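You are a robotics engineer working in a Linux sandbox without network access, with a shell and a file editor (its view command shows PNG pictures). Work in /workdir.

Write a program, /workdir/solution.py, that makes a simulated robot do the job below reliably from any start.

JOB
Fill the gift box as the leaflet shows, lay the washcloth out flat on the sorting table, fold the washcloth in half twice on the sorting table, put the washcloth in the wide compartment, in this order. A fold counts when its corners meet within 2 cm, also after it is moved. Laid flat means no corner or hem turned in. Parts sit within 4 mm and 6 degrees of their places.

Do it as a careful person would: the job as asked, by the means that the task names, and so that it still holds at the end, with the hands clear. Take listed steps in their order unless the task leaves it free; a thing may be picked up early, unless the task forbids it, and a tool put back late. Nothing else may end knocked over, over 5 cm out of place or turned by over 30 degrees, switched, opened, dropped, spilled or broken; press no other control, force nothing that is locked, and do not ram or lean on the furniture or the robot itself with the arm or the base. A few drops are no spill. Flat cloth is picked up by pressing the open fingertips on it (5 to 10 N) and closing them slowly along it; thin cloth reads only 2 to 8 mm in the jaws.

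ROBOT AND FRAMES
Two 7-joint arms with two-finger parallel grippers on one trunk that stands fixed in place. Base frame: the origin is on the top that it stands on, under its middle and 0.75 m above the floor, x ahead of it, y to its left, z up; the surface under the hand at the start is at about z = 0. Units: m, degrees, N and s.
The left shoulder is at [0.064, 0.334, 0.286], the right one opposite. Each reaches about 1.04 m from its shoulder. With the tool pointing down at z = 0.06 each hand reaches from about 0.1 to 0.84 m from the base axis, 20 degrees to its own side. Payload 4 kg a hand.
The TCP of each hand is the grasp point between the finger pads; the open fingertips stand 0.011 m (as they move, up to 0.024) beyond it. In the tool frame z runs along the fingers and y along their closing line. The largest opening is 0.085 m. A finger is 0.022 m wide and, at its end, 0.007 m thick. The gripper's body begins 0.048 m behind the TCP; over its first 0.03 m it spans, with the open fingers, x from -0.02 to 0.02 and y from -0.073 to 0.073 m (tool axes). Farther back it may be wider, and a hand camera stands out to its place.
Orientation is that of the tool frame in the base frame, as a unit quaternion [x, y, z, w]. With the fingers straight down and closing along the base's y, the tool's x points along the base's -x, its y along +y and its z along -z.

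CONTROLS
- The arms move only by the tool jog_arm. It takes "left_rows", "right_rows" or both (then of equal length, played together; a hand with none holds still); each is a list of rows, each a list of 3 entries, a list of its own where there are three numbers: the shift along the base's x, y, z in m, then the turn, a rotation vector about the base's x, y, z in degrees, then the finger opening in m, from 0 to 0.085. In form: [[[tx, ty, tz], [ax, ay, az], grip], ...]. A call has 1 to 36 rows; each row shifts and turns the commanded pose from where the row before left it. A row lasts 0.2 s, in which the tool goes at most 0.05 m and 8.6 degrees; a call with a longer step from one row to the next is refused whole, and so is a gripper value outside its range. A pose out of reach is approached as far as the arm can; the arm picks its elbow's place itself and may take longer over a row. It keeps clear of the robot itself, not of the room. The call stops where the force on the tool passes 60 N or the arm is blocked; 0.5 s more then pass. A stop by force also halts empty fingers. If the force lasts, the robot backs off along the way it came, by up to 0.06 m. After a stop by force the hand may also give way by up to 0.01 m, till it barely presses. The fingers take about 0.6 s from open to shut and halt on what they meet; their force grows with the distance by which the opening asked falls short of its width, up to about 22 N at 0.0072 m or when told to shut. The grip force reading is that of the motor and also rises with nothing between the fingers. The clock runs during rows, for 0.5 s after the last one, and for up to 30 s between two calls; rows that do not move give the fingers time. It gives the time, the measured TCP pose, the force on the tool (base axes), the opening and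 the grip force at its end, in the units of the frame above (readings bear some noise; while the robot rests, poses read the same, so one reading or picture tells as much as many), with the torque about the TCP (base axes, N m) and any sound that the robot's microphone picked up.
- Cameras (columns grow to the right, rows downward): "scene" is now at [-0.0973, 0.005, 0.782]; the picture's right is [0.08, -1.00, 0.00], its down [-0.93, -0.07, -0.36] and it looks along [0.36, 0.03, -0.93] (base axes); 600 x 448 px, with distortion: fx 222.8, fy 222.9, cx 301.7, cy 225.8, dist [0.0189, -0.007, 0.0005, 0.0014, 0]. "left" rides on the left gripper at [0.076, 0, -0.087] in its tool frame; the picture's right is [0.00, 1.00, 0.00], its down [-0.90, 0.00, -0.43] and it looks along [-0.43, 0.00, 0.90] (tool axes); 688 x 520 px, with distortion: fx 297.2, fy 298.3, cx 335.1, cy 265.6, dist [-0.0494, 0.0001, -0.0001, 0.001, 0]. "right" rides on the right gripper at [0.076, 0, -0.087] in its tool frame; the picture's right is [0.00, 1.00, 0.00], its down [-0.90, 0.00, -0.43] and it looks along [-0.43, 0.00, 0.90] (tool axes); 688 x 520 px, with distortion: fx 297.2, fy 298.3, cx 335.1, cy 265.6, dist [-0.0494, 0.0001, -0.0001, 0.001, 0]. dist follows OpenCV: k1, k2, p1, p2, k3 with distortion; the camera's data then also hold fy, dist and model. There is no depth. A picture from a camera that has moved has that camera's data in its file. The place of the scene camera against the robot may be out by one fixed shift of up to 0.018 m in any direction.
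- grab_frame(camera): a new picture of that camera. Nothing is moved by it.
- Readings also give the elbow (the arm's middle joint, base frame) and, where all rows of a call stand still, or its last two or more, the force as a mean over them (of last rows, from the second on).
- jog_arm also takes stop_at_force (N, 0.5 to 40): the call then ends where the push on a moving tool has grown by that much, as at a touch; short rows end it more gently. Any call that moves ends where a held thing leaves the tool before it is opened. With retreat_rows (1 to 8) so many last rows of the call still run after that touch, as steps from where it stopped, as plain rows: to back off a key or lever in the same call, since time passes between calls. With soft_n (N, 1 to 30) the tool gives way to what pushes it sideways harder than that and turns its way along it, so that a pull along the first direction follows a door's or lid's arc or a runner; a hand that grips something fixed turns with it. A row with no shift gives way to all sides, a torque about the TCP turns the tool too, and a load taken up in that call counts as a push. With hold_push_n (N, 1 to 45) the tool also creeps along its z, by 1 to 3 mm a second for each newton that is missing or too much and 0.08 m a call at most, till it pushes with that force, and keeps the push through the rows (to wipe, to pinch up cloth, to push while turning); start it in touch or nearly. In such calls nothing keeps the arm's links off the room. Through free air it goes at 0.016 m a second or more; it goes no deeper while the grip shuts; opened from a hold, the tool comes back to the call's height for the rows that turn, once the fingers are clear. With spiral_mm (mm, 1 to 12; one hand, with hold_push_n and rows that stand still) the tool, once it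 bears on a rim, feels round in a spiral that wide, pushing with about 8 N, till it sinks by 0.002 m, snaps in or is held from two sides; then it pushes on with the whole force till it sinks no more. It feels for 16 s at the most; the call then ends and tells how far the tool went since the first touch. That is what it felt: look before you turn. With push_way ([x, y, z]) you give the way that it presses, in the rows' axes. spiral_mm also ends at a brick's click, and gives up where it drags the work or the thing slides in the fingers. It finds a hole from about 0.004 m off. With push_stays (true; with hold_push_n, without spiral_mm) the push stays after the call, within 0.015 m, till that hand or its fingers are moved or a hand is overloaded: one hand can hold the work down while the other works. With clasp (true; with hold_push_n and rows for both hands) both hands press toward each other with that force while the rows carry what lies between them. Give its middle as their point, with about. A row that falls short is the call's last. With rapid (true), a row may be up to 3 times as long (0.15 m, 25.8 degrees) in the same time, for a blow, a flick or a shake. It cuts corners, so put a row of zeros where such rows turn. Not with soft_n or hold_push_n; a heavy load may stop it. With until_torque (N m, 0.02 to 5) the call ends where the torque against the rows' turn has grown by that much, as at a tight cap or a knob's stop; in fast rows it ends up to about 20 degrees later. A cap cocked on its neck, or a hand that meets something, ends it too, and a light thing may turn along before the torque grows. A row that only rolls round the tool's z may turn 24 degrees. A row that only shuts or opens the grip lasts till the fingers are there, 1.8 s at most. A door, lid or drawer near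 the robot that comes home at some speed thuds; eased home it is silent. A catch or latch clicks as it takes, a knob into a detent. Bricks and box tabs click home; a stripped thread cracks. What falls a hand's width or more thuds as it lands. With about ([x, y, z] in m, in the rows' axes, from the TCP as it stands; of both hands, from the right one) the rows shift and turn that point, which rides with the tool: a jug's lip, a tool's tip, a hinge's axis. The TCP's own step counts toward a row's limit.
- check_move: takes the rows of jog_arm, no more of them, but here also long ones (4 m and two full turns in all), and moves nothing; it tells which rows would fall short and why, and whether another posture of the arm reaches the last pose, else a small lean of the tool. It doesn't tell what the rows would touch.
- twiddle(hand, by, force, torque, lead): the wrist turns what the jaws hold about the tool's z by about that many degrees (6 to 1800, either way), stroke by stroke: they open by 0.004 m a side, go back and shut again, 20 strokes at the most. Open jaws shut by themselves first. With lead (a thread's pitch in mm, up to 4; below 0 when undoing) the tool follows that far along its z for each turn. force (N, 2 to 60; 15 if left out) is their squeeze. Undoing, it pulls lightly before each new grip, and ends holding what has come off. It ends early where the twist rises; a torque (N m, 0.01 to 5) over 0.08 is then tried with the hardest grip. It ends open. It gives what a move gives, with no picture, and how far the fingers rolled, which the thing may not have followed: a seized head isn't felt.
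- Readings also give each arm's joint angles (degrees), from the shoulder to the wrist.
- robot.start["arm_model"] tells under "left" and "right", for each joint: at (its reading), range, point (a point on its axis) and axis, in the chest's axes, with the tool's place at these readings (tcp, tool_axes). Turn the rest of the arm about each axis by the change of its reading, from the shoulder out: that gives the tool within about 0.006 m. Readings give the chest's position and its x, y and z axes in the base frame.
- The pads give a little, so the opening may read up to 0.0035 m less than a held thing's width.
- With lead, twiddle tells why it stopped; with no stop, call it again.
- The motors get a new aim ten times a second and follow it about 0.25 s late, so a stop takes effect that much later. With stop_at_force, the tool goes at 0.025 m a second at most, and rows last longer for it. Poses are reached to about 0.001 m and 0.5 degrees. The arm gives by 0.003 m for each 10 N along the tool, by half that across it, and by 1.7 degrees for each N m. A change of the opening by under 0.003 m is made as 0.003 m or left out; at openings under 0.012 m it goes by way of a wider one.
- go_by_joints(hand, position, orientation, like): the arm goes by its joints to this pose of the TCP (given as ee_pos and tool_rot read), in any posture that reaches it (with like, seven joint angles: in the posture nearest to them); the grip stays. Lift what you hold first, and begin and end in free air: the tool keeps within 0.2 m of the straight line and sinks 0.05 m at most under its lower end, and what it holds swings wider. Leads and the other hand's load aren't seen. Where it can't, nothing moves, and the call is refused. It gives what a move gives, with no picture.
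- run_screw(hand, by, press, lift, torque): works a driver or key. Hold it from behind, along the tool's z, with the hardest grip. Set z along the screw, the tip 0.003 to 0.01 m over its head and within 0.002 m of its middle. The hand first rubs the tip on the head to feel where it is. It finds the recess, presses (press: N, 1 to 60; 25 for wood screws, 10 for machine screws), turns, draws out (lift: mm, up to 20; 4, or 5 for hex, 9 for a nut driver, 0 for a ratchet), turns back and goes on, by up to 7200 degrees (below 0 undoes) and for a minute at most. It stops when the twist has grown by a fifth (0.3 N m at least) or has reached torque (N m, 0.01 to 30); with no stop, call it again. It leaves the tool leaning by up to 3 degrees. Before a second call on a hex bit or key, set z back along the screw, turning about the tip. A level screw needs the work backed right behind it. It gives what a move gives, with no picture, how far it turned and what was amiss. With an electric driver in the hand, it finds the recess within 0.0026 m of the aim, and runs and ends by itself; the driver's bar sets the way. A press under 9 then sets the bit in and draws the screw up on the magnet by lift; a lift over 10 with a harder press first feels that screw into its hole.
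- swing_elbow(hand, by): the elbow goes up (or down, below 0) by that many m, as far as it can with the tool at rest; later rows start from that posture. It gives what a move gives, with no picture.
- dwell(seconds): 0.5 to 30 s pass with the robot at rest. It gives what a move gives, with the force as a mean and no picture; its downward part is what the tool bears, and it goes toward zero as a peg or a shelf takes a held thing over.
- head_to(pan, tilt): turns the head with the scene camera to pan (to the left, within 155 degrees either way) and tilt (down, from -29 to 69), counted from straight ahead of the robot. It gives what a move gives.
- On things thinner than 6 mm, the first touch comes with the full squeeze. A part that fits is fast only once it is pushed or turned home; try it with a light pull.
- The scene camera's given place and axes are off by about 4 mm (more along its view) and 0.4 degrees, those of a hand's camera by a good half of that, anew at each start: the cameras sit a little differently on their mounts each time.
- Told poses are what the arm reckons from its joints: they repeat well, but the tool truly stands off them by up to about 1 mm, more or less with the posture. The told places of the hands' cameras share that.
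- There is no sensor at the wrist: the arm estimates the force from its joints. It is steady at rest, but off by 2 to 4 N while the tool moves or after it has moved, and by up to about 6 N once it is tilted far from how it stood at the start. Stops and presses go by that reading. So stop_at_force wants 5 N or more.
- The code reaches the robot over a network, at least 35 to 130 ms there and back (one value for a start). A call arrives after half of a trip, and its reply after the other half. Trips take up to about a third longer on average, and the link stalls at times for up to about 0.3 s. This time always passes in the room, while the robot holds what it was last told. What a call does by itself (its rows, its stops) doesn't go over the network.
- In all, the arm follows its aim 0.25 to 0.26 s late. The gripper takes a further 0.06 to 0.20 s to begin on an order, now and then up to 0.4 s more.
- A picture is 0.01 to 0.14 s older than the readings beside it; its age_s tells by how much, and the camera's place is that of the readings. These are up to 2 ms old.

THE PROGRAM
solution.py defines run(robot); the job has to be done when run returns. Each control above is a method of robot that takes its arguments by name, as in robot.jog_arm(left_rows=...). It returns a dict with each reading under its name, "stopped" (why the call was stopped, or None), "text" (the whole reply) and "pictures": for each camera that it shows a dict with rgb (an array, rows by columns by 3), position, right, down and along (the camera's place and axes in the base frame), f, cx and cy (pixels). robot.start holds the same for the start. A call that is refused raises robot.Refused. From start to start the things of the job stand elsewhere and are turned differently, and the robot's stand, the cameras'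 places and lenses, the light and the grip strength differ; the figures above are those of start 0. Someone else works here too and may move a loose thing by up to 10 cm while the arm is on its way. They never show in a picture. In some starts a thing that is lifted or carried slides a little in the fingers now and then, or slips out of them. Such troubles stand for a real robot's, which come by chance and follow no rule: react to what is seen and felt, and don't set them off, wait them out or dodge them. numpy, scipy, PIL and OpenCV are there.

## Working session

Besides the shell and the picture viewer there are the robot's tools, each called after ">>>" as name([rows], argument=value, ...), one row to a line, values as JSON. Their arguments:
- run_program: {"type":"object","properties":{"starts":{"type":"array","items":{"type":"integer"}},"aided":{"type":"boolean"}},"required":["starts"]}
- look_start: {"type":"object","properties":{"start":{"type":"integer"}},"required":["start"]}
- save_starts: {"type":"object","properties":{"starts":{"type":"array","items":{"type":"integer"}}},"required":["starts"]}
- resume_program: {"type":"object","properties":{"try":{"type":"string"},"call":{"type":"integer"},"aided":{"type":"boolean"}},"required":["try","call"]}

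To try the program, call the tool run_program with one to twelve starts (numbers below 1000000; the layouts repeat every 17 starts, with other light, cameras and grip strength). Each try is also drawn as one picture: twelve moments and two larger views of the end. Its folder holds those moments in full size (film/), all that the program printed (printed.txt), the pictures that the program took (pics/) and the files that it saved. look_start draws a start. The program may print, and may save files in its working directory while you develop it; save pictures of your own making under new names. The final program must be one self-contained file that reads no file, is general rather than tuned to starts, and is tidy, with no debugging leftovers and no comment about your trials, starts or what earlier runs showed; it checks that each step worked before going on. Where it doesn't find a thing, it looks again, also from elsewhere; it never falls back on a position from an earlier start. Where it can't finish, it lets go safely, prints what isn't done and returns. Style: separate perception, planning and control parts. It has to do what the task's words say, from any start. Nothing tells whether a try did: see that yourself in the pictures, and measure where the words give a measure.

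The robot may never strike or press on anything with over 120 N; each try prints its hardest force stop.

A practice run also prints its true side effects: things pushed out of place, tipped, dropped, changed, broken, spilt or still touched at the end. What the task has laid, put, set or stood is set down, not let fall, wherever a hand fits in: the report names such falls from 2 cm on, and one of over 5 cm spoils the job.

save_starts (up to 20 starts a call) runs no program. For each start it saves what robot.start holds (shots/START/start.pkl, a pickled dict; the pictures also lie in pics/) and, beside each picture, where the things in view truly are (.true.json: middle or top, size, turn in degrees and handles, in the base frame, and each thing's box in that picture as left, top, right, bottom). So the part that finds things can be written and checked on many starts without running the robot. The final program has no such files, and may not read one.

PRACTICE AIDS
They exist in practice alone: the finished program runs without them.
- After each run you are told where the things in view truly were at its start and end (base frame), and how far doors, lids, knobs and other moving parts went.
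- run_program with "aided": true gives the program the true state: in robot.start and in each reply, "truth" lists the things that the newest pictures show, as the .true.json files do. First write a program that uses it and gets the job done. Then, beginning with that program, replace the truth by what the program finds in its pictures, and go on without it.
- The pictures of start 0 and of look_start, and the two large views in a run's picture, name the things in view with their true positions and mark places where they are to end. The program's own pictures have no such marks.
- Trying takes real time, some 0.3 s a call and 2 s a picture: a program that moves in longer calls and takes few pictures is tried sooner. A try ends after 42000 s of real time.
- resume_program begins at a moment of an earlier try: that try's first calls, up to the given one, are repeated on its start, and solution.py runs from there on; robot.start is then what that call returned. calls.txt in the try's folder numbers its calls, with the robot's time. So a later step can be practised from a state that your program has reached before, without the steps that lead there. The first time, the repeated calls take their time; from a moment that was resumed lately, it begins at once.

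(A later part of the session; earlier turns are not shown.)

```bash
cd /workdir && cat src/k_cloth_plan.py src/k_box_plan.py
```

```text
# ======================================================================================
# Planning: the washcloth
# ======================================================================================

# The cloth is worked on between the camera mast and the post of the right arm.
LANE = at_height(SHOULDER["right"] * 0.45, 0)
HEM_IN_HAND = CLOTH_SIDE - 0.021
SLACK_HEM = HEM_IN_HAND - 0.04


@dataclass
class Pinch:
    """One finger pins the cloth inside its rim and the other sweeps the rim against it."""
    point: np.ndarray
    inward: float
    yaw: float
    lean: np.ndarray
    depth: float = 0.028
    opening: float = 0.038
    height: float = 0.022

    def pose(self, opening, z=0.0):
        pose = Pose.from_tip(at_height(self.point + unit(self.inward) * self.depth, z),
                             self.yaw, self.lean, opening)
        across = pose.rot[:, 1] * np.sign(pose.rot[:, 1] @ unit(self.inward))
        return pose.shifted(-across * opening / 2)


def plan_pinch(room, hand, point, inward, suits=None, lean=0.0, swings=(0, 15, -15), **size):
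    """The best pinch of the rim at `point` that is clear and that `suits` what follows."""
    options = sorted(itertools.product(swings, (0, -4, 3), (0, 5, -5, 10, -10, 15, -15)),
                     key=lambda o: abs(o[0]) / 3 + abs(o[1]) + abs(o[2]))
    for swing, more, aside in options:
        way = inward + swing
        for side in (90, -90):
            pinch = Pinch(point, way, way + side,
                          unit(way) * (lean + more) + unit(way + 90) * aside, **size)
            pinch.yaw = wound(hand, pinch.pose(0.0)).yaw
            poses = [pinch.pose(pinch.opening, 0.003), pinch.pose(0.0, 0.003)]
            if (all(in_reach(hand, pose) for pose in poses + [poses[0].raised(0.07)])
                    and room.clearance(*poses) > 0.002 and (suits is None or suits(pinch))):
                return pinch
    return None


def plan_lane(room):
    """The longest free strip of table through the lane: its far end and its bearing."""
    best = None
    for way in range(-24, 13, 3):
        along = np.arange(0.1, 0.31, 0.005)
        free = room.distance(LANE + along[:, None] * unit(way) + UP * 0.01) > 0.055
        length = along[np.argmin(np.r_[free[:-1], False])]
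        if best is None or length - 0.0005 * abs(way + 6) > best[0]:
            best = length - 0.0005 * abs(way + 6), LANE + unit(way) * length, way
    return best[1:]


def plan_way(room, hand, marks, lean=(0, 0, 0), most=40):
    """Poses through `marks`, pairs of a place for the fingertips and a yaw, leant as needed."""
    poses = []
    for tip, yaw in marks:
        pose = plan_pose(room, hand, tip, yaw, poses[-1].lean * 0.7 if poses else lean,
                         margin=0.01, most=most)
        if pose is None:
            raise Failed("no room to carry the cloth")
        poses.append(pose)
    return poses


def plan_trail(room, lane):
    """The left hand hangs the cloth over the far end of the lane and trails it to the near end."""
    far, way = lane
    marks = [(0.0, 0.385), (0.01, 0.35), (0.12, 0.25), (0.18, 0.195), (0.24, 0.14), (0.33, 0.035)]
    return plan_way(room, "left", [(far - unit(way) * along + UP * z, way + 90 - 60 * along)
                                   for along, z in marks])


def plan_flank_pinches(room, outline, end, held):
    """Pinches for the right hand beside the trail's end, those far off the cloth's diagonal first."""
    axis, options = Frame(held, bearing(end.point - held)), []
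    for along in (-0.08, -0.065, -0.05, 0.05, 0.065, 0.08):
        point, way = outline.line(end.index, along - 0.012, along + 0.012)
        options.append((abs(axis.to_local(point)[1]), point, bearing(way) + 90))
    pinches = (plan_pinch(room, "right", point, inward, lambda pinch: 60 < pinch.yaw < 240)
               for _, point, inward in sorted(options, key=lambda option: -option[0]))
    return filter(None, pinches)


def plan_drape(room, spread, right_yaw):
    """Hung between the hands, the cloth is draped so that its lowest corner lands in the open."""
    shared = [(0.05, 0.31), (0.125, 0.3), (0.125, 0.26), (0.04, 0.2), (-0.025, 0.13)]
    left = [spread.at(-0.115, v, z) for v, z in shared + [(-0.1, 0.04)]]
    right = [spread.at(0.135, v, z) for v, z in shared] + [spread.at(0.115, -0.05, 0.045)]
    return {"left": plan_way(room, "left", [(tip, spread.yaw + 90) for tip in left]),
            "right": plan_way(room, "right", [(tip, right_yaw) for tip in right])}


def plan_nudge(room):
    """Poses that ease the leaflet back where it leaves too little table for the cloth, or None."""
    u, v, _ = room.leaflet.to_local(SHOULDER["right"])
    by = min(0.038, v + POST_RADIUS + CLOTH_SIDE + 0.052)
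    if by < 0.008:
        return None
    z = 0.03
    touch = z * LEAFLET_RIDGE / LEAFLET_HEIGHT - 0.011
    return [wound("left", Pose.from_tip(room.leaflet.at(u, touch + push, z), room.leaflet.yaw + 90))
            for push in (-0.015, by)]


def plan_spread(room):
    """Where the flat cloth has most room. The frame's v points from the robot to the leaflet."""
    side = np.linspace(-1, 1, 11)
    rim = np.concatenate([np.column_stack(pair) for one in (np.ones(11), -np.ones(11))
                          for pair in ((side, one), (one, side))]) * CLOTH_SIDE / 2
    rim = np.column_stack([rim, np.full(len(rim), 0.003)])
    u, v = np.meshgrid(np.arange(-0.08, 0.081, 0.008), np.arange(-0.03, 0.031, 0.002))
    shifts = np.column_stack([u.ravel(), v.ravel(), np.zeros(u.size)])
    best = None
    for turn in range(-12, 13, 3):
        post = Frame(at_height(SHOULDER["right"], 0), room.leaflet.yaw + turn)
        centres = post.to_base(shifts + [-0.05, POST_RADIUS + CLOTH_SIDE / 2 + 0.02, 0])
        points = centres[:, None] + rim @ post.axes
        far_corners = room.to_leaflet(points[:, [0, 10]]).min(1) - 0.008
        mast = np.linalg.norm(points[..., :2], axis=-1).min(1) - POST_RADIUS
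        hand = room.to_robot(centres + [0.11, -CLOTH_SIDE / 2, 0.2] @ post.axes, 0.03)
        tight = np.minimum.reduce([room.distance(points).min(1), far_corners, hand])
        score = (np.minimum(tight, 0.02) + 0.15 * np.minimum(mast, 0.05)
                 + 0.1 * np.minimum(room.to_box(points).min(1), 0.04) - 0.0001 * abs(turn))
        if best is None or score.max() > best[0]:
            best = score.max(), Frame(centres[score.argmax()], post.yaw)
    return best[1]


SIDE = {"left": -1, "right": 1}


def square_yaw(hand, pinch, hem, spread):
    """Yaw at which the hem that leaves a pinch toward `hem` runs untwisted to the other hand."""
    wanted = spread.yaw + 90 + 90 * SIDE[hand]
    pad_end = pinch.inward + math.copysign(90, wrap(hem - pinch.inward))
    return pinch.yaw + wrap(wanted - hem) + wrap(hem - pad_end)


def plan_hem_pinch(room, hand, corner, far_end, spread, either_way=True):
    """A pinch of `corner` that lets the hem toward `far_end` be laid; with its square yaw."""
    hem = bearing(far_end - corner.point)
    wanted = (0, 180) if hand == "left" and either_way else (180,)

    def suits(pinch):
        return any(abs(square_yaw(hand, pinch, hem, spread) - spread.yaw - turn) < 1
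                   for turn in wanted)

    pinch = plan_pinch(room, hand, corner.point, corner.inward, suits)
    return pinch and (pinch, square_yaw(hand, pinch, hem, spread))


def plan_set_down(room, hand, tip, square, turn, lean):
    """Pose that sets a held corner down, turned from the `square` yaw by as much of `turn` as fits."""
    for most in (15, 40):
        for share in (1.0, 0.6, 1.4, 1.8, 0.2):
            pose = plan_pose(room, hand, tip, square + turn * share, lean, (0.0, 0.018), 0.003, most)
            if pose is not None:
                return pose
    raise Failed("no room to set the cloth down")


def plan_stretch(spread, squares, width):
    """Poses in which the hands hold one hem `width` long, with the cloth hanging free."""
    return {hand: Pose.from_tip(spread.at(SIDE[hand] * width / 2 + 0.015, 0.05, 0.29),
                                squares[hand] - 20 * SIDE[hand], unit(spread.yaw - 90) * 5)
            for hand in HANDS}


def plan_lay(room, spread, squares, width):
    """Paths on which both hands hang the cloth by one hem and lay it down on `spread`."""
    hanging = CLOTH_SIDE - 0.02
    marks = [(0.09, 0.04), (0.0, 0.03), (0.0, 0.012), (0.045, -0.03), (0.09, -0.073),
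             (0.135, -0.118), (0.18, -0.163), (0.215, -0.2)]
    paths = {}
    for hand, side in SIDE.items():
        def tip(along, z):
            return spread.at(side * width / 2, along - CLOTH_SIDE / 2, z)
        end = plan_set_down(room, hand, tip(hanging + 0.003, 0.008), squares[hand], -45 * side,
                            np.zeros(3))
        yaws = np.interp([along for along, _ in marks], (0.1, hanging),
                         (squares[hand] - 20 * side, end.yaw))
        paths[hand] = plan_way(room, hand, [(tip(along, hanging + above), yaw)
                                            for (along, above), yaw in zip(marks, yaws)]) + [end]
    return paths


def plan_far_pinches(room, outline, near_yaw):
    """Frame of the flat cloth and, for each hand, a far corner's pinch and square yaw; or None."""
    cloth, half = cloth_frame(outline, near_yaw)[0], CLOTH_SIDE / 2
    far = {hand: outline.corner_near(cloth.at(side * half, half), 0.04) for hand, side in SIDE.items()}
    if None in far.values():
        return None
    plans = {hand: plan_hem_pinch(room, hand, far[hand], far[OTHER[hand]].point, cloth, False)
             for hand in HANDS}
    return (cloth, plans) if all(plans.values()) else None


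def plan_draw_back(room, cloth, strip, squares):
    """Paths that lift the far hem, draw the cloth onto `strip` and bring the hem half way back."""
    hem, turn = strip.to_local(cloth.at(0, CLOTH_SIDE / 2))[1], strip.yaw - cloth.yaw
    marks = [(cloth, 0.016, CLOTH_SIDE / 2 - 0.017, 0.03, 0.0, -35), (strip, 0.012, hem - 0.012, 0.055, turn, -25),
             (strip, 0.008, 0.172, 0.14, turn, 5), (strip, 0.008, 0.11, 0.125, turn, 20)]
    return {hand: plan_way(room, hand, [
        (frame.at(side * (HEM_IN_HAND - slack) / 2, v, z), squares[hand] + turned + side * twist)
        for frame, slack, v, z, turned, twist in marks]) for hand, side in SIDE.items()}


@dataclass
class Landing:
    """Where a held rim is to be set down: the pinch to undo there, and the way it comes from."""
    pinch: Pinch
    z: float
    back: float

    def beside(self, room, hand, marks):
        tip = self.pinch.pose(0.0, self.z).tip
        return plan_way(room, hand, [(tip + unit(self.back) * along + UP * above, self.pinch.yaw)
                                     for along, above in marks], most=25)

    def approach(self, room, hand):
        return self.beside(room, hand, ((0.05, 0.065), (0.012, 0.03), (0.004, 0.015)))

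    def release(self, room, hand):
        """Down, open and away; the inner finger stays put meanwhile, so that it drags nothing."""
        openings = (0.0, 0.012, 0.022, 0.03, 0.03)
        clear = plan_pose(room, hand, self.pinch.pose(0.0, self.z).tip, self.pinch.yaw,
                          grips=(0.0, openings[-1]), margin=0.004, most=25)
        if clear is None:
            raise Failed("no room to set the fold down")
        poses = [replace(self.pinch, lean=clear.lean).pose(opening, self.z) for opening in openings]
        away = self.beside(room, hand, ((0.03, 0.08),))[0].opened(openings[-1])
        return poses + [poses[-1].raised(0.02), away]


def first_fold_landings(lower, strip):
    """Both far corners go onto the near ones in `lower`, a little toward the second fold's end.

    The layer that ends up inside the second fold takes a shorter way round than the outer one.
    A cloth that has swung off `strip` is held deeper by one hand, which shifts its corners.
    """
    hem = Frame(at_height((lower["left"] + lower["right"]) / 2, 0),
                bearing(lower["right"] - lower["left"]))
    swing = np.clip(strip.to_local(hem.origin)[0], -0.03, 0.03)
    ahead, skew = 0.008 + 0.2 * swing, 0.25 * swing - 0.001
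    return {hand: Landing(Pinch(hem.at(side * (CLOTH_SIDE / 2 + 0.004) - ahead, -skew * side),
                                hem.yaw + 90 + 45 * side, hem.yaw + 180 + 45 * side, np.zeros(3)),
                          0.02, hem.yaw + 75) for hand, side in SIDE.items()}


def second_fold_landing(point, yaw):
    return Landing(Pinch(at_height(point, 0), yaw, yaw + 90, np.zeros(3), 0.039), 0.026, yaw)


def end_pinch(point, yaw, lean=10):
    """The pinch that takes both layers at the end of a cloth folded once along `yaw`."""
    return Pinch(point, yaw + 180, yaw + 90, unit(yaw + 180) * lean, 0.034, 0.045)


def plan_second_fold(room, point, yaw):
    """The pinch at the end near the box, and the poses that draw the cloth on and turn it back;
    None if the box is in the hand's way."""
    for lean in (10, 7):
        pinch = end_pinch(point, yaw, lean)
        if room.clearance(pinch.pose(pinch.opening, 0.003)) > 0.002:
            marks = [(at_height(point + unit(yaw) * along, z), pinch.yaw)
                     for along, z in ((-0.031, 0.05), (0.009, 0.135), (-0.046, 0.125))]
            return pinch, plan_way(room, "left", marks, pinch.lean)
    return None


def plan_slide(room, strip, point):
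    """Poses, one to a row, that slide the cloth away from the box till its end at `point` is free."""
    for length in np.arange(0.015, 0.061, 0.005):
        if plan_second_fold(room, point - unit(strip.yaw) * (length - 0.006), strip.yaw):
            start = plan_pose(room, "left", strip.at(length - 0.075, 0), strip.yaw + 180, grips=(0.06,))
            if start:
                return [start.opened(0.06).shifted(-unit(strip.yaw) * along)
                        for along in np.linspace(0, length, 6)]
    raise Failed("no room to take the end of the cloth")


def plan_strip(room, spread):
    """Where the cloth should lie after its first fold, so that the hand gets at both its ends."""
    best, half = None, CLOTH_SIDE / 2
    rim = [(u, v, 0.01) for u in np.linspace(-half, half, 7) for v in (0, 0.04, 0.09, half + 0.005)]
    for u, v in itertools.product(np.arange(-0.06, 0.031, 0.004), np.arange(-0.04, 0.011, 0.005)):
        strip = Frame(spread.at(u, v), spread.yaw)
        pinch = end_pinch(strip.at(half + 0.003, half / 2), strip.yaw, 7)
        set_down = [Pose.from_tip(strip.at(along - half, aside, z), strip.yaw + 135, grip=0.03)
                    for along, aside, z in ((0.005, 0.02, 0.02), (0.018, 0.07, 0.085))]
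        rooms = [room.distance(strip.to_base(rim)).min() - 0.004,
                 room.clearance(pinch.pose(pinch.opening, 0.003)) + 0.022, room.clearance(*set_down)]
        score = min(*rooms, 0.025) + 0.2 * np.minimum(rooms, 0.04).sum() - 0.02 * abs(u)
        if best is None or score > best[0]:
            best = score, strip, rooms
    print("  strip", ab(best[1].origin), np.round(best[2], 3)) #DBG
    return best[1]


def plan_stow(room, pad, sides):
    """The pinch that takes all four layers at the first fold, toward which the u of `pad` points,
    and the poses that lift the pad, draw it taut over the box's rim and let go of it."""
    box, turn = room.box, wrap(room.box.yaw - pad.yaw)

    def way(pinch, aside):
        start, lean, v = pinch.pose(0.0).tip, unit(box.yaw) * -12, WIDE_MIDDLE + aside - 0.005
        marks = [(start + UP * z, pinch.yaw, pinch.lean) for z in (0.05, 0.11, 0.17)]
        marks += [(box.at(u, v, z), pinch.yaw + turn, lean) for u, z in (
            (-0.09, 0.165), (-0.06, 0.15), (-0.045, 0.125), (-0.01, 0.09), (0.013, 0.05),
            (0.024, 0.027), (0.034, 0.022))]
        poses = [plan_pose(room, "right", *mark, margin=-1) for mark in marks]
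        return poses if all(poses) else None

    for aside in (0.025, 0.035, 0.01):
        pinch = plan_pinch(room, "right", pad.at(sides[0] / 2, aside), pad.yaw + 180,
                           lambda pinch: way(pinch, aside), 12, (0,), depth=0.039, opening=0.053, height=0.05)
        if pinch:
            poses = way(pinch, aside)
            end = poses[-1]
            undo = Pinch(end.tip + unit(box.yaw) * pinch.depth, box.yaw + 180, end.yaw, end.lean, pinch.depth)
            release = [undo.pose(opening, end.tip[2] + 0.1 * opening) for opening in (0.02, 0.028, 0.028)]
            return pinch, poses, release + [release[-1].raised(0.03), release[-1].raised(0.09)]
    raise Failed("the folded cloth is out of reach")


def plan_tuck(box, stack):
    """Poses that press on the pad and slide its corners, now at `stack`, up to the wall behind them."""
    def at(u, z):
        tip = box.at(u + 0.055, stack[1] - 0.05, BOX_FLOOR + z)
        return wound("right", Pose.from_tip(tip, box.yaw + 180, grip=0.03))

    home = min(stack[0], BOX_WALL - BOX_HALF[0] - 0.003)
    return [at(stack[0], 0.06), at(stack[0], 0.013), at(home, 0.013), at(home, 0.03), at(home, 0.09)]


def plan_fetch(room, point, spread):
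    """Poses that gather up the cloth at `point` in the wide compartment and carry it to the table."""
    box = room.box
    u, v, _ = np.clip(box.to_local(point), (-0.025, WIDE_MIDDLE - 0.04, 0), (0.025, WIDE_MIDDLE + 0.04, 0))
    pinch = Pinch(box.at(u + 0.03, v), box.yaw + 180, box.yaw + 90, np.zeros(3), 0.06, 0.06, 0.06)
    marks = [box.at(u, v, 0.32), spread.at(0.03, 0.03, 0.32), spread.at(0.0, 0.03, 0.05)]
    return pinch, plan_way(room, "right", [(tip, box.yaw + 135) for tip in marks])
# ======================================================================================
# Planning: the parts of the gift box
# ======================================================================================

CARRY_HEIGHT = 0.094

# Shifts along and across the hand's plane that are tried in turn where a part does not go in.
STRIP_OFFSETS = ((0, 0), (0, 0), (0, 0.001), (0, -0.001), (0.001, 0), (-0.001, 0), (0, 0.002), (0, -0.002))
JAR_OFFSETS = ((0, 0), (0.004, 0), (-0.004, 0), (0, 0.003), (0, -0.003))


@dataclass
class Part:
    """A strip (with a length) or a jar (with a colour), and its place in the box's frame."""
    name: str
    place: tuple
    length: float = 0.0
    colour: str = ""

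    @property
    def height(self):
        return JAR_HEIGHT if self.colour else STRIP_HEIGHT

    @property
    def width(self):
        return 2 * LID_RADIUS if self.colour else STRIP_THICKNESS

    def goal(self, box):
        """The frame on its top when it is in its place."""
        u, v, turn = self.place
        return Frame(box.at(u, v, BOX_FLOOR + self.height), box.yaw + turn)


def plan_parts(rows):
    """The parts in the order of the leaflet; `rows` are the colours that it shows."""
    inner = BOX_HALF - BOX_WALL
    u, v = (inner[0] + SLOT_OFFSET) / 2, (inner[1] + NARROW_MIDDLE) / 2 + 0.0007
    return ([Part("long strip", (0, NARROW_MIDDLE, 0), LONG_STRIP)]
            + [Part("short strip", (side * SLOT_OFFSET, NARROW_MIDDLE, 90), SHORT_STRIP)
               for side in (-1, 1)]
            + [Part(colour + " jar", (column * u, NARROW_MIDDLE + side * v, 0), colour=colour)
               for row, side in zip(rows, (1, -1)) for colour, column in zip(row, (-1, 0, 1))])


@dataclass
class Grasp:
    """The right hand on a part: fingertips `along` its u and `depth` under its top, leant along u.

    The fingers come onto the part `wide` open.
    """
    along: float
    depth: float
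    lean: float
    width: float
    wide: float = WIDE_OPEN

    def pose(self, frame, opening=0.0):
        local = Pose.from_tip((self.along, 0, -self.depth), 0.0, unit(0) * self.lean, self.width)
        return wound("right", Pose.from_rotation(frame.to_base(local.p), frame.axes.T @ local.rot,
                                                 0.0, opening))

    def as_taken(self, frame, pose):
        """The grasp that a hand at `pose` has on the part at `frame`."""
        tip, way = frame.to_local(pose.opened(self.width).tip), frame.axes @ pose.rot[:, 2]
        return replace(self, along=tip[0], depth=-tip[2], lean=math.degrees(math.atan2(way[0], -way[2])))

    @property
    def loose(self):
        """The opening with which the fingers let go of the part."""
        return max(0.013, self.width + 0.005)


def grasp_room(room, grasp, frame, opening):
    """Room around the hand on its way down onto `frame`; negative where it does not reach."""
    poses = [grasp.pose(frame, opening).raised(by) for by in (0, 0.03, 0.09)]
    if not all(in_reach("right", pose) for pose in poses):
        return -1.0
    return room.clearance(*poses, inside=True)


def plan_grasp(room, part, seen, goal):
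    """A grasp that fits at both ends, with the part's frames there turned to suit it."""
    turns = range(0, 360, 15 if part.colour else 180)
    alongs = (0.0,) if part.length != SHORT_STRIP else (-0.032, -0.026, -0.02, 0.02, 0.026, 0.032)
    options = []
    for lean, along, turn in itertools.product(range(-40, 41, 4), alongs, turns):
        depth = (0.024 if part.length == LONG_STRIP else 0.016) - 0.011 * abs(math.sin(math.radians(lean)))
        grasp, end = Grasp(along, depth, lean, part.width), goal.moved((0, 0, 0), turn)
        clear = grasp_room(room, grasp, end, grasp.loose)
        if clear > 0.001:
            options.append((abs(lean) + 300 * abs(along) - 2500 * min(clear, 0.008), grasp, end))
    options.sort(key=lambda option: option[0])
    for wide, (_, grasp, end) in itertools.product((0.01 + 1.2 * part.width, 0.007 + part.width), options[:60]):
        grasp = replace(grasp, wide=max(wide, grasp.loose))
        starts = [(min(grasp_room(room, grasp, start, grasp.wide), 0.012), start)
                  for start in (replace(seen, yaw=(end if part.colour else seen).yaw + turn)
                                for turn in turns)]
        clear, start = max(starts, key=lambda pair: pair[0] - 1e-5 * abs(
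            grasp.pose(pair[1]).yaw - grasp.pose(end).yaw))
        if clear > 0.003:
            print("  grasp", part.name, grasp, "yaws %.0f %.0f" % (grasp.pose(start).yaw, grasp.pose(end).yaw), "room %.4f %.4f" % (clear, grasp_room(room, grasp, end, grasp.loose))) #DBG
            return grasp, start, end
    raise Failed(f"no room to take the {part.name}")


def plan_carry(grasp, part, start, end):
    """Poses that lift the part, turn it upright and bring it over its place."""
    top = CARRY_HEIGHT + part.height
    first, last = grasp.pose(start), grasp.pose(end)
    turn = last.yaw - first.yaw
    over = [grasp.pose(Frame(at_height((1 - share) * start.origin + share * end.origin, top),
                             start.yaw + turned * turn))
            for share, turned in ((0.0, 0.0), (0.25, 0.5), (0.5, 1.0), (1.0, 1.0))]
    return [first.raised(0.02)] + over


def plan_entry(grasp, part, end):
    """Poses that bring the part's foot under the rim. A strip has hardly any room at its ends,
    so one end dips in first and goes up to its wall before the other follows."""
    rise = BOX_RIM - BOX_FLOOR
    if part.colour:
        return [grasp.pose(end).raised(rise + 0.004)]
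    corner, pitch = np.array([-part.length / 2, 0, -part.height]), -math.degrees(0.008 / part.length)
    marks = [(0.003, 0.004, pitch), (0.003, -0.004, pitch), (-0.0008, -0.004, pitch),
             (-0.0008, -0.004, 0), (0.0, -0.0045, 0)]
    return [grasp.pose(end.moved(corner + [along, 0, rise + z], 0, pitch).moved(-corner))
            for along, z, pitch in marks]


def plan_aside(pose, box, side):
    """From above a strip, a step toward the box's middle (1) or away from it (-1) to see its face."""
    across = unit(pose.yaw + 90)
    return pose.shifted(across * math.copysign(0.035, side * across @ (box.origin - pose.p)))


def plan_hover(room, lid, yaws):
    """An open hand above a jar, which its camera then sees at a slant."""
    for yaw in yaws:
        pose = plan_pose(room, "right", lid + UP * 0.075, yaw, grips=(WIDE_OPEN,), most=10)
        if pose:
            return pose
    return plan_view(room, "right", lid, 0.18, yaws)
```

```bash
cd /workdir && cat tmp/head.py tmp/r14.py; cat src/y_debug.py
```

```text
def setup113(robot):
    arms, room = Arms(robot), Room()
    arms.mount["left"] = np.array([1.23e-03, 6.4e-04, 4.4e-05, -2.57e-03, -3.73e-03, 9.99e-03])
    arms.mount["right"] = np.array([0.00389, -0.00154, -0.00395, -0.00251, -0.00958, 0.01088])
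    room.box = Frame(np.array([0.327, -0.419, 0]), -45)
    room.leaflet = Frame(np.array([0.394, -0.023, 0]) - unit(49) * 0.0965, -41)
    w = ClothWork(arms, room); w.make_room()
    return arms, room, w

def stereo(w, target, yaw):
    base = plan_view(w.room, "left", target, 0.17, [yaw])
    for shift in ((0, 0), (0.035, 0), (-0.035, 0), (0, 0.03)):
        w.look_from("left", base.shifted(P(*shift)))
    print("stereo", ab(target), fold_report())


def variant(V):
    n = int(open('/workdir/tmp/count').read()); open('/workdir/tmp/count', 'w').write(str(n + 1)); print(V[n]); return V[n]



def setup_from(robot, run, upto=10 ** 6):
    import glob
    arms, room, T = Arms(robot), Room(), {}
    for f in sorted(glob.glob('/workdir/runs/%s/v*.pkl' % run))[:upto]:
        p = pickle.load(open(f, 'rb'))
        arms.mount[p['camera']], arms.cast[p['camera']] = p['mount'], p['cast']
        for t in p['truth'] or []: T[t['name']] = t
    L, B = T['gift leaflet'], T['gift box']
    room.leaflet = Frame(at_height(L['centre'], 0) - unit(L['yaw'] + 90) * 0.0965, L['yaw'])
    room.box = Frame(at_height(B['centre'], 0), B['yaw'])
    w = ClothWork(arms, room)
    w.lane, w.spread = plan_lane(room), plan_spread(room); w.strip = plan_strip(room, w.spread)
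    return arms, room, w

def order_by_height():
    C = true_corners(); b, t = int(C[:, 2].argmin()), int(C[:, 2].argmax())
    if (t - b) % 4 == 1: DBG['order'] = [b, (b - 1) % 4, (b + 2) % 4, t]
    elif (t - b) % 4 == 3: DBG['order'] = [b, (b + 1) % 4, (b + 2) % 4, t]
    else: print("order?", C.tolist())

def rel(turn=0):
    C = np.array([ab(c) for c in true_corners()])[DBG['order']]; C[:, :2] -= C[0, :2]
    return fold_report()[0] + ' ' + str((C * 1000).round().astype(int).tolist()).replace(' ', '')

def run(robot):
    run, Vs = variant(eval(open('/workdir/tmp/jobs').read()))
    arms, room, w = setup_from(robot, run)
    def look():
        outline = find_cloth(w.view_compartment(), room, 0.024); log_outline(arms, "right", outline)
        if 'order' not in DBG: order_by_height()
        print('  =', rel(), np.round(room.box.to_local(true_corners())[DBG['order'][0]], 3).tolist()[:2], np.round(corner_stack(outline, room.box), 3), np.round(cloth_frame(outline, room.box.yaw)[1], 3))
        return outline
    try:
        stack = corner_stack(look(), room.box)
        for V in Vs:
            print(V); box = room.box
            def at(p, z): return wound("right", Pose.from_tip(box.at(p[0] + V.get('iu', 0.055), p[1] - V.get('iv', 0.05), BOX_FLOOR + z), box.yaw + V.get('yaw', 180), grip=V.get('grip', 0.03)))
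            home = np.array([-0.086 - V['u'], 0.1395 + V['v']]) if 'u' in V else stack + V.get('by', 0)
            z = V.get('z', 0.013)
            print('  room %.3f' % room.clearance(at(home, z), inside=True))
            w.travel("right", at(stack, 0.06))
            arms.go("right", at(stack, z), step=0.012)
            arms.go("right", at(home, z), at(home, z), step=0.006)
            arms.go("right", at(home, 0.03), at(home, 0.09), step=0.012)
            stack = home
            look()
    except Exception:
        import traceback; print('CRASH', traceback.format_exc()[-400:])
import pickle, os
DBG = dict(n=0, truth={}, verbose=False)
S2 = math.sqrt(.5)
import builtins
def print(*a):
    if os.path.exists('/workdir/src') and os.getcwd() == '/workdir': return builtins.print(*a)
    with open('log.txt', 'a') as f: builtins.print('[%d]' % DBG['n'], *a, file=f)
def ab(p): return np.round([S2 * (p[0] - p[1]), S2 * (p[0] + p[1]), p[2]], 3).tolist()
def P(a, b, z=0.0): return np.array([S2 * (a + b), S2 * (b - a), z])
def note_truth(reading):
    seen = {}
    for t in reading.get('truth') or []: seen.setdefault(t['name'], []).append(t)
    DBG['truth'].update(seen)
def log_picture(arms, camera, reply):
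    DBG['n'] += 1; note_truth(reply); DBG['pic'] = reply['pictures'][camera]
    p = dict(reply['pictures'][camera]); rgb = p.pop('rgb')
    cv2.imwrite('v%03d.png' % DBG['n'], rgb[:, :, ::-1])
    pickle.dump(dict(p, truth=reply.get('truth'), camera=camera, mount=arms.mount[camera], cast=arms.cast[camera], t=arms.reading['t']), open('v%03d.pkl' % DBG['n'], 'wb'))
def log_jog(arms, steps, trouble):
    if DBG['verbose'] or (trouble and 'force on' not in trouble and 'grown' not in trouble):
        for h in steps:
            q = arms.pose(h)
            print('   jog', h, 't', arms.reading['t'], ab(q.p), 'goal', ab(steps[h][-1].p), 'yaw %.0f/%.0f' % (q.yaw, steps[h][-1].yaw), 'F', arms.force(h), 'op', arms.opening(h), (trouble or '')[:110])
        if trouble and 'short' in trouble: print('    ', [l[:250] for l in arms.reading['text'].split('\n') if 'reach' in l])
def true_corners():
    t = DBG['truth'].get('washcloth')
    return np.array(t[0]['own_corners']) if t else None
def true_gap(p):
    C = true_corners()
    if C is None: return ''
    d = np.linalg.norm((C - p)[:, :2], axis=1); return 'c%d:%.0fmm' % (d.argmin(), d.min() * 1000)
def true_cloth():
    t = DBG['truth'].get('washcloth')
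    return ('open %.2f top %.3f' % (t[0]['lies_open'], t[0]['top_z']), [ab(c) for c in t[0]['own_corners']]) if t else ''
def fold_report():
    t = DBG['truth']['washcloth'][0]; C = np.array([ab(c) for c in t['own_corners']])
    D = np.linalg.norm(C[:, None] - C[None], axis=2); H = np.linalg.norm((C[:, None] - C[None])[..., :2], axis=2); near = D < 0.1
    return 'gap3d %.3f xy %.3f top %.3f' % (D[near].max(), H[near].max(), t['top_z']), C.tolist()
def gaps():
    r, C = fold_report(); C = np.array(C); C = C[np.argsort(C[:, 2])]
    if np.ptp(C[:, 0]) > 0.15 and (C[:, 0] < C[:, 0].mean()).sum() == 2:
        W, E = C[C[:, 0] < C[:, 0].mean()], C[C[:, 0] > C[:, 0].mean()]
        return r + ' W %s E %s' % tuple((np.r_[X[1, :2] - X[0, :2], X[1, 2]] * 1000).round().astype(int).tolist() for X in (W, E))
    C = np.array(fold_report()[1]); k = DBG.get('order') or [0, 1, 2, 3]
    return r + ' ' + str(((C[k] - [*C[k[0], :2], 0]) * 1000).round().astype(int).tolist())
def note_order(cloth):
    L = cloth.to_local(true_corners()); DBG['order'] = [int(np.argmax(L[:, :2] @ d)) for d in ((-1, -1), (-1, 1), (1, 1), (1, -1))]
def log_outline(arms, hand, outline):
    v = View(DBG['pic']); im = cv2.convertScaleAbs(v.rgb[:, :, ::-1].copy(), alpha=1.3)
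    if outline is not None:
        for c in outline.corners:
            q = tuple(v.project(c.point).astype(int).tolist()); cv2.circle(im, q, 6, (0, 255, 255), 1); cv2.putText(im, '%.0f' % c.angle, (q[0] + 6, q[1]), 0, 0.45, (0, 255, 255), 1)
    if true_corners() is not None:
        for c in true_corners(): cv2.circle(im, tuple(v.project(c).astype(int).tolist()), 2, (0, 255, 0), -1)
    cv2.imwrite('o%03d.jpg' % DBG['n'], im)
def true_leaflet(room):
    L = DBG['truth']['gift leaflet'][0]; room.leaflet = Frame(at_height(L['centre'], 0) - unit(L['yaw'] + 90) * 0.0965, L['yaw'])
def true_room(robot):
    room = Room(); note_truth(robot.start); T = DBG['truth']
    if 'gift box' not in T: T['gift box'] = [dict(centre=[0.327, -0.419, 0], yaw=-45)]
    L = T['gift leaflet'][0]; room.leaflet = Frame(at_height(L['centre'], 0) - unit(L['yaw'] + 90) * 0.0965, L['yaw'])
    B = T['gift box'][0]; room.box = Frame(at_height(B['centre'], 0), B['yaw'])
    return room


def true_part(part, frame):
    ts = DBG['truth'].get(part.name)
    if not ts: return ''
    c = frame.at(0, 0, -part.height / 2); t = min(ts, key=lambda t: math.dist(t['centre'], c)); d = (np.array(t['centre']) - c) * 1e3
    return '%s y%.1f t%s/%.1f@%.0f' % (np.round([S2 * (d[0] - d[1]), S2 * (d[0] + d[1]), d[2]], 1).tolist(), 0 if part.colour else wrap(t['yaw'] - frame.yaw, 180), t.get('tilt'), frame.tilt, bearing(frame.lean) + 45)
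def true_in_hand(part, grasp, frame, arms):
    now = arms.pose('right'); nom = grasp.pose(frame); R = now.rot @ nom.rot.T
    up = R @ frame.axes[2]
    f = Frame(now.p + R @ (frame.origin - nom.p), bearing(R @ frame.axes[0]), unit(bearing(up)) * math.degrees(math.acos(min(1, up[2]))))
    pickle.dump((part.name, part.length, part.colour, f.origin, f.yaw, f.lean, grasp.along), open('h%03d.pkl' % DBG['n'], 'wb'))
    return true_part(part, f) + ' op %.4f' % arms.opening('right')
```

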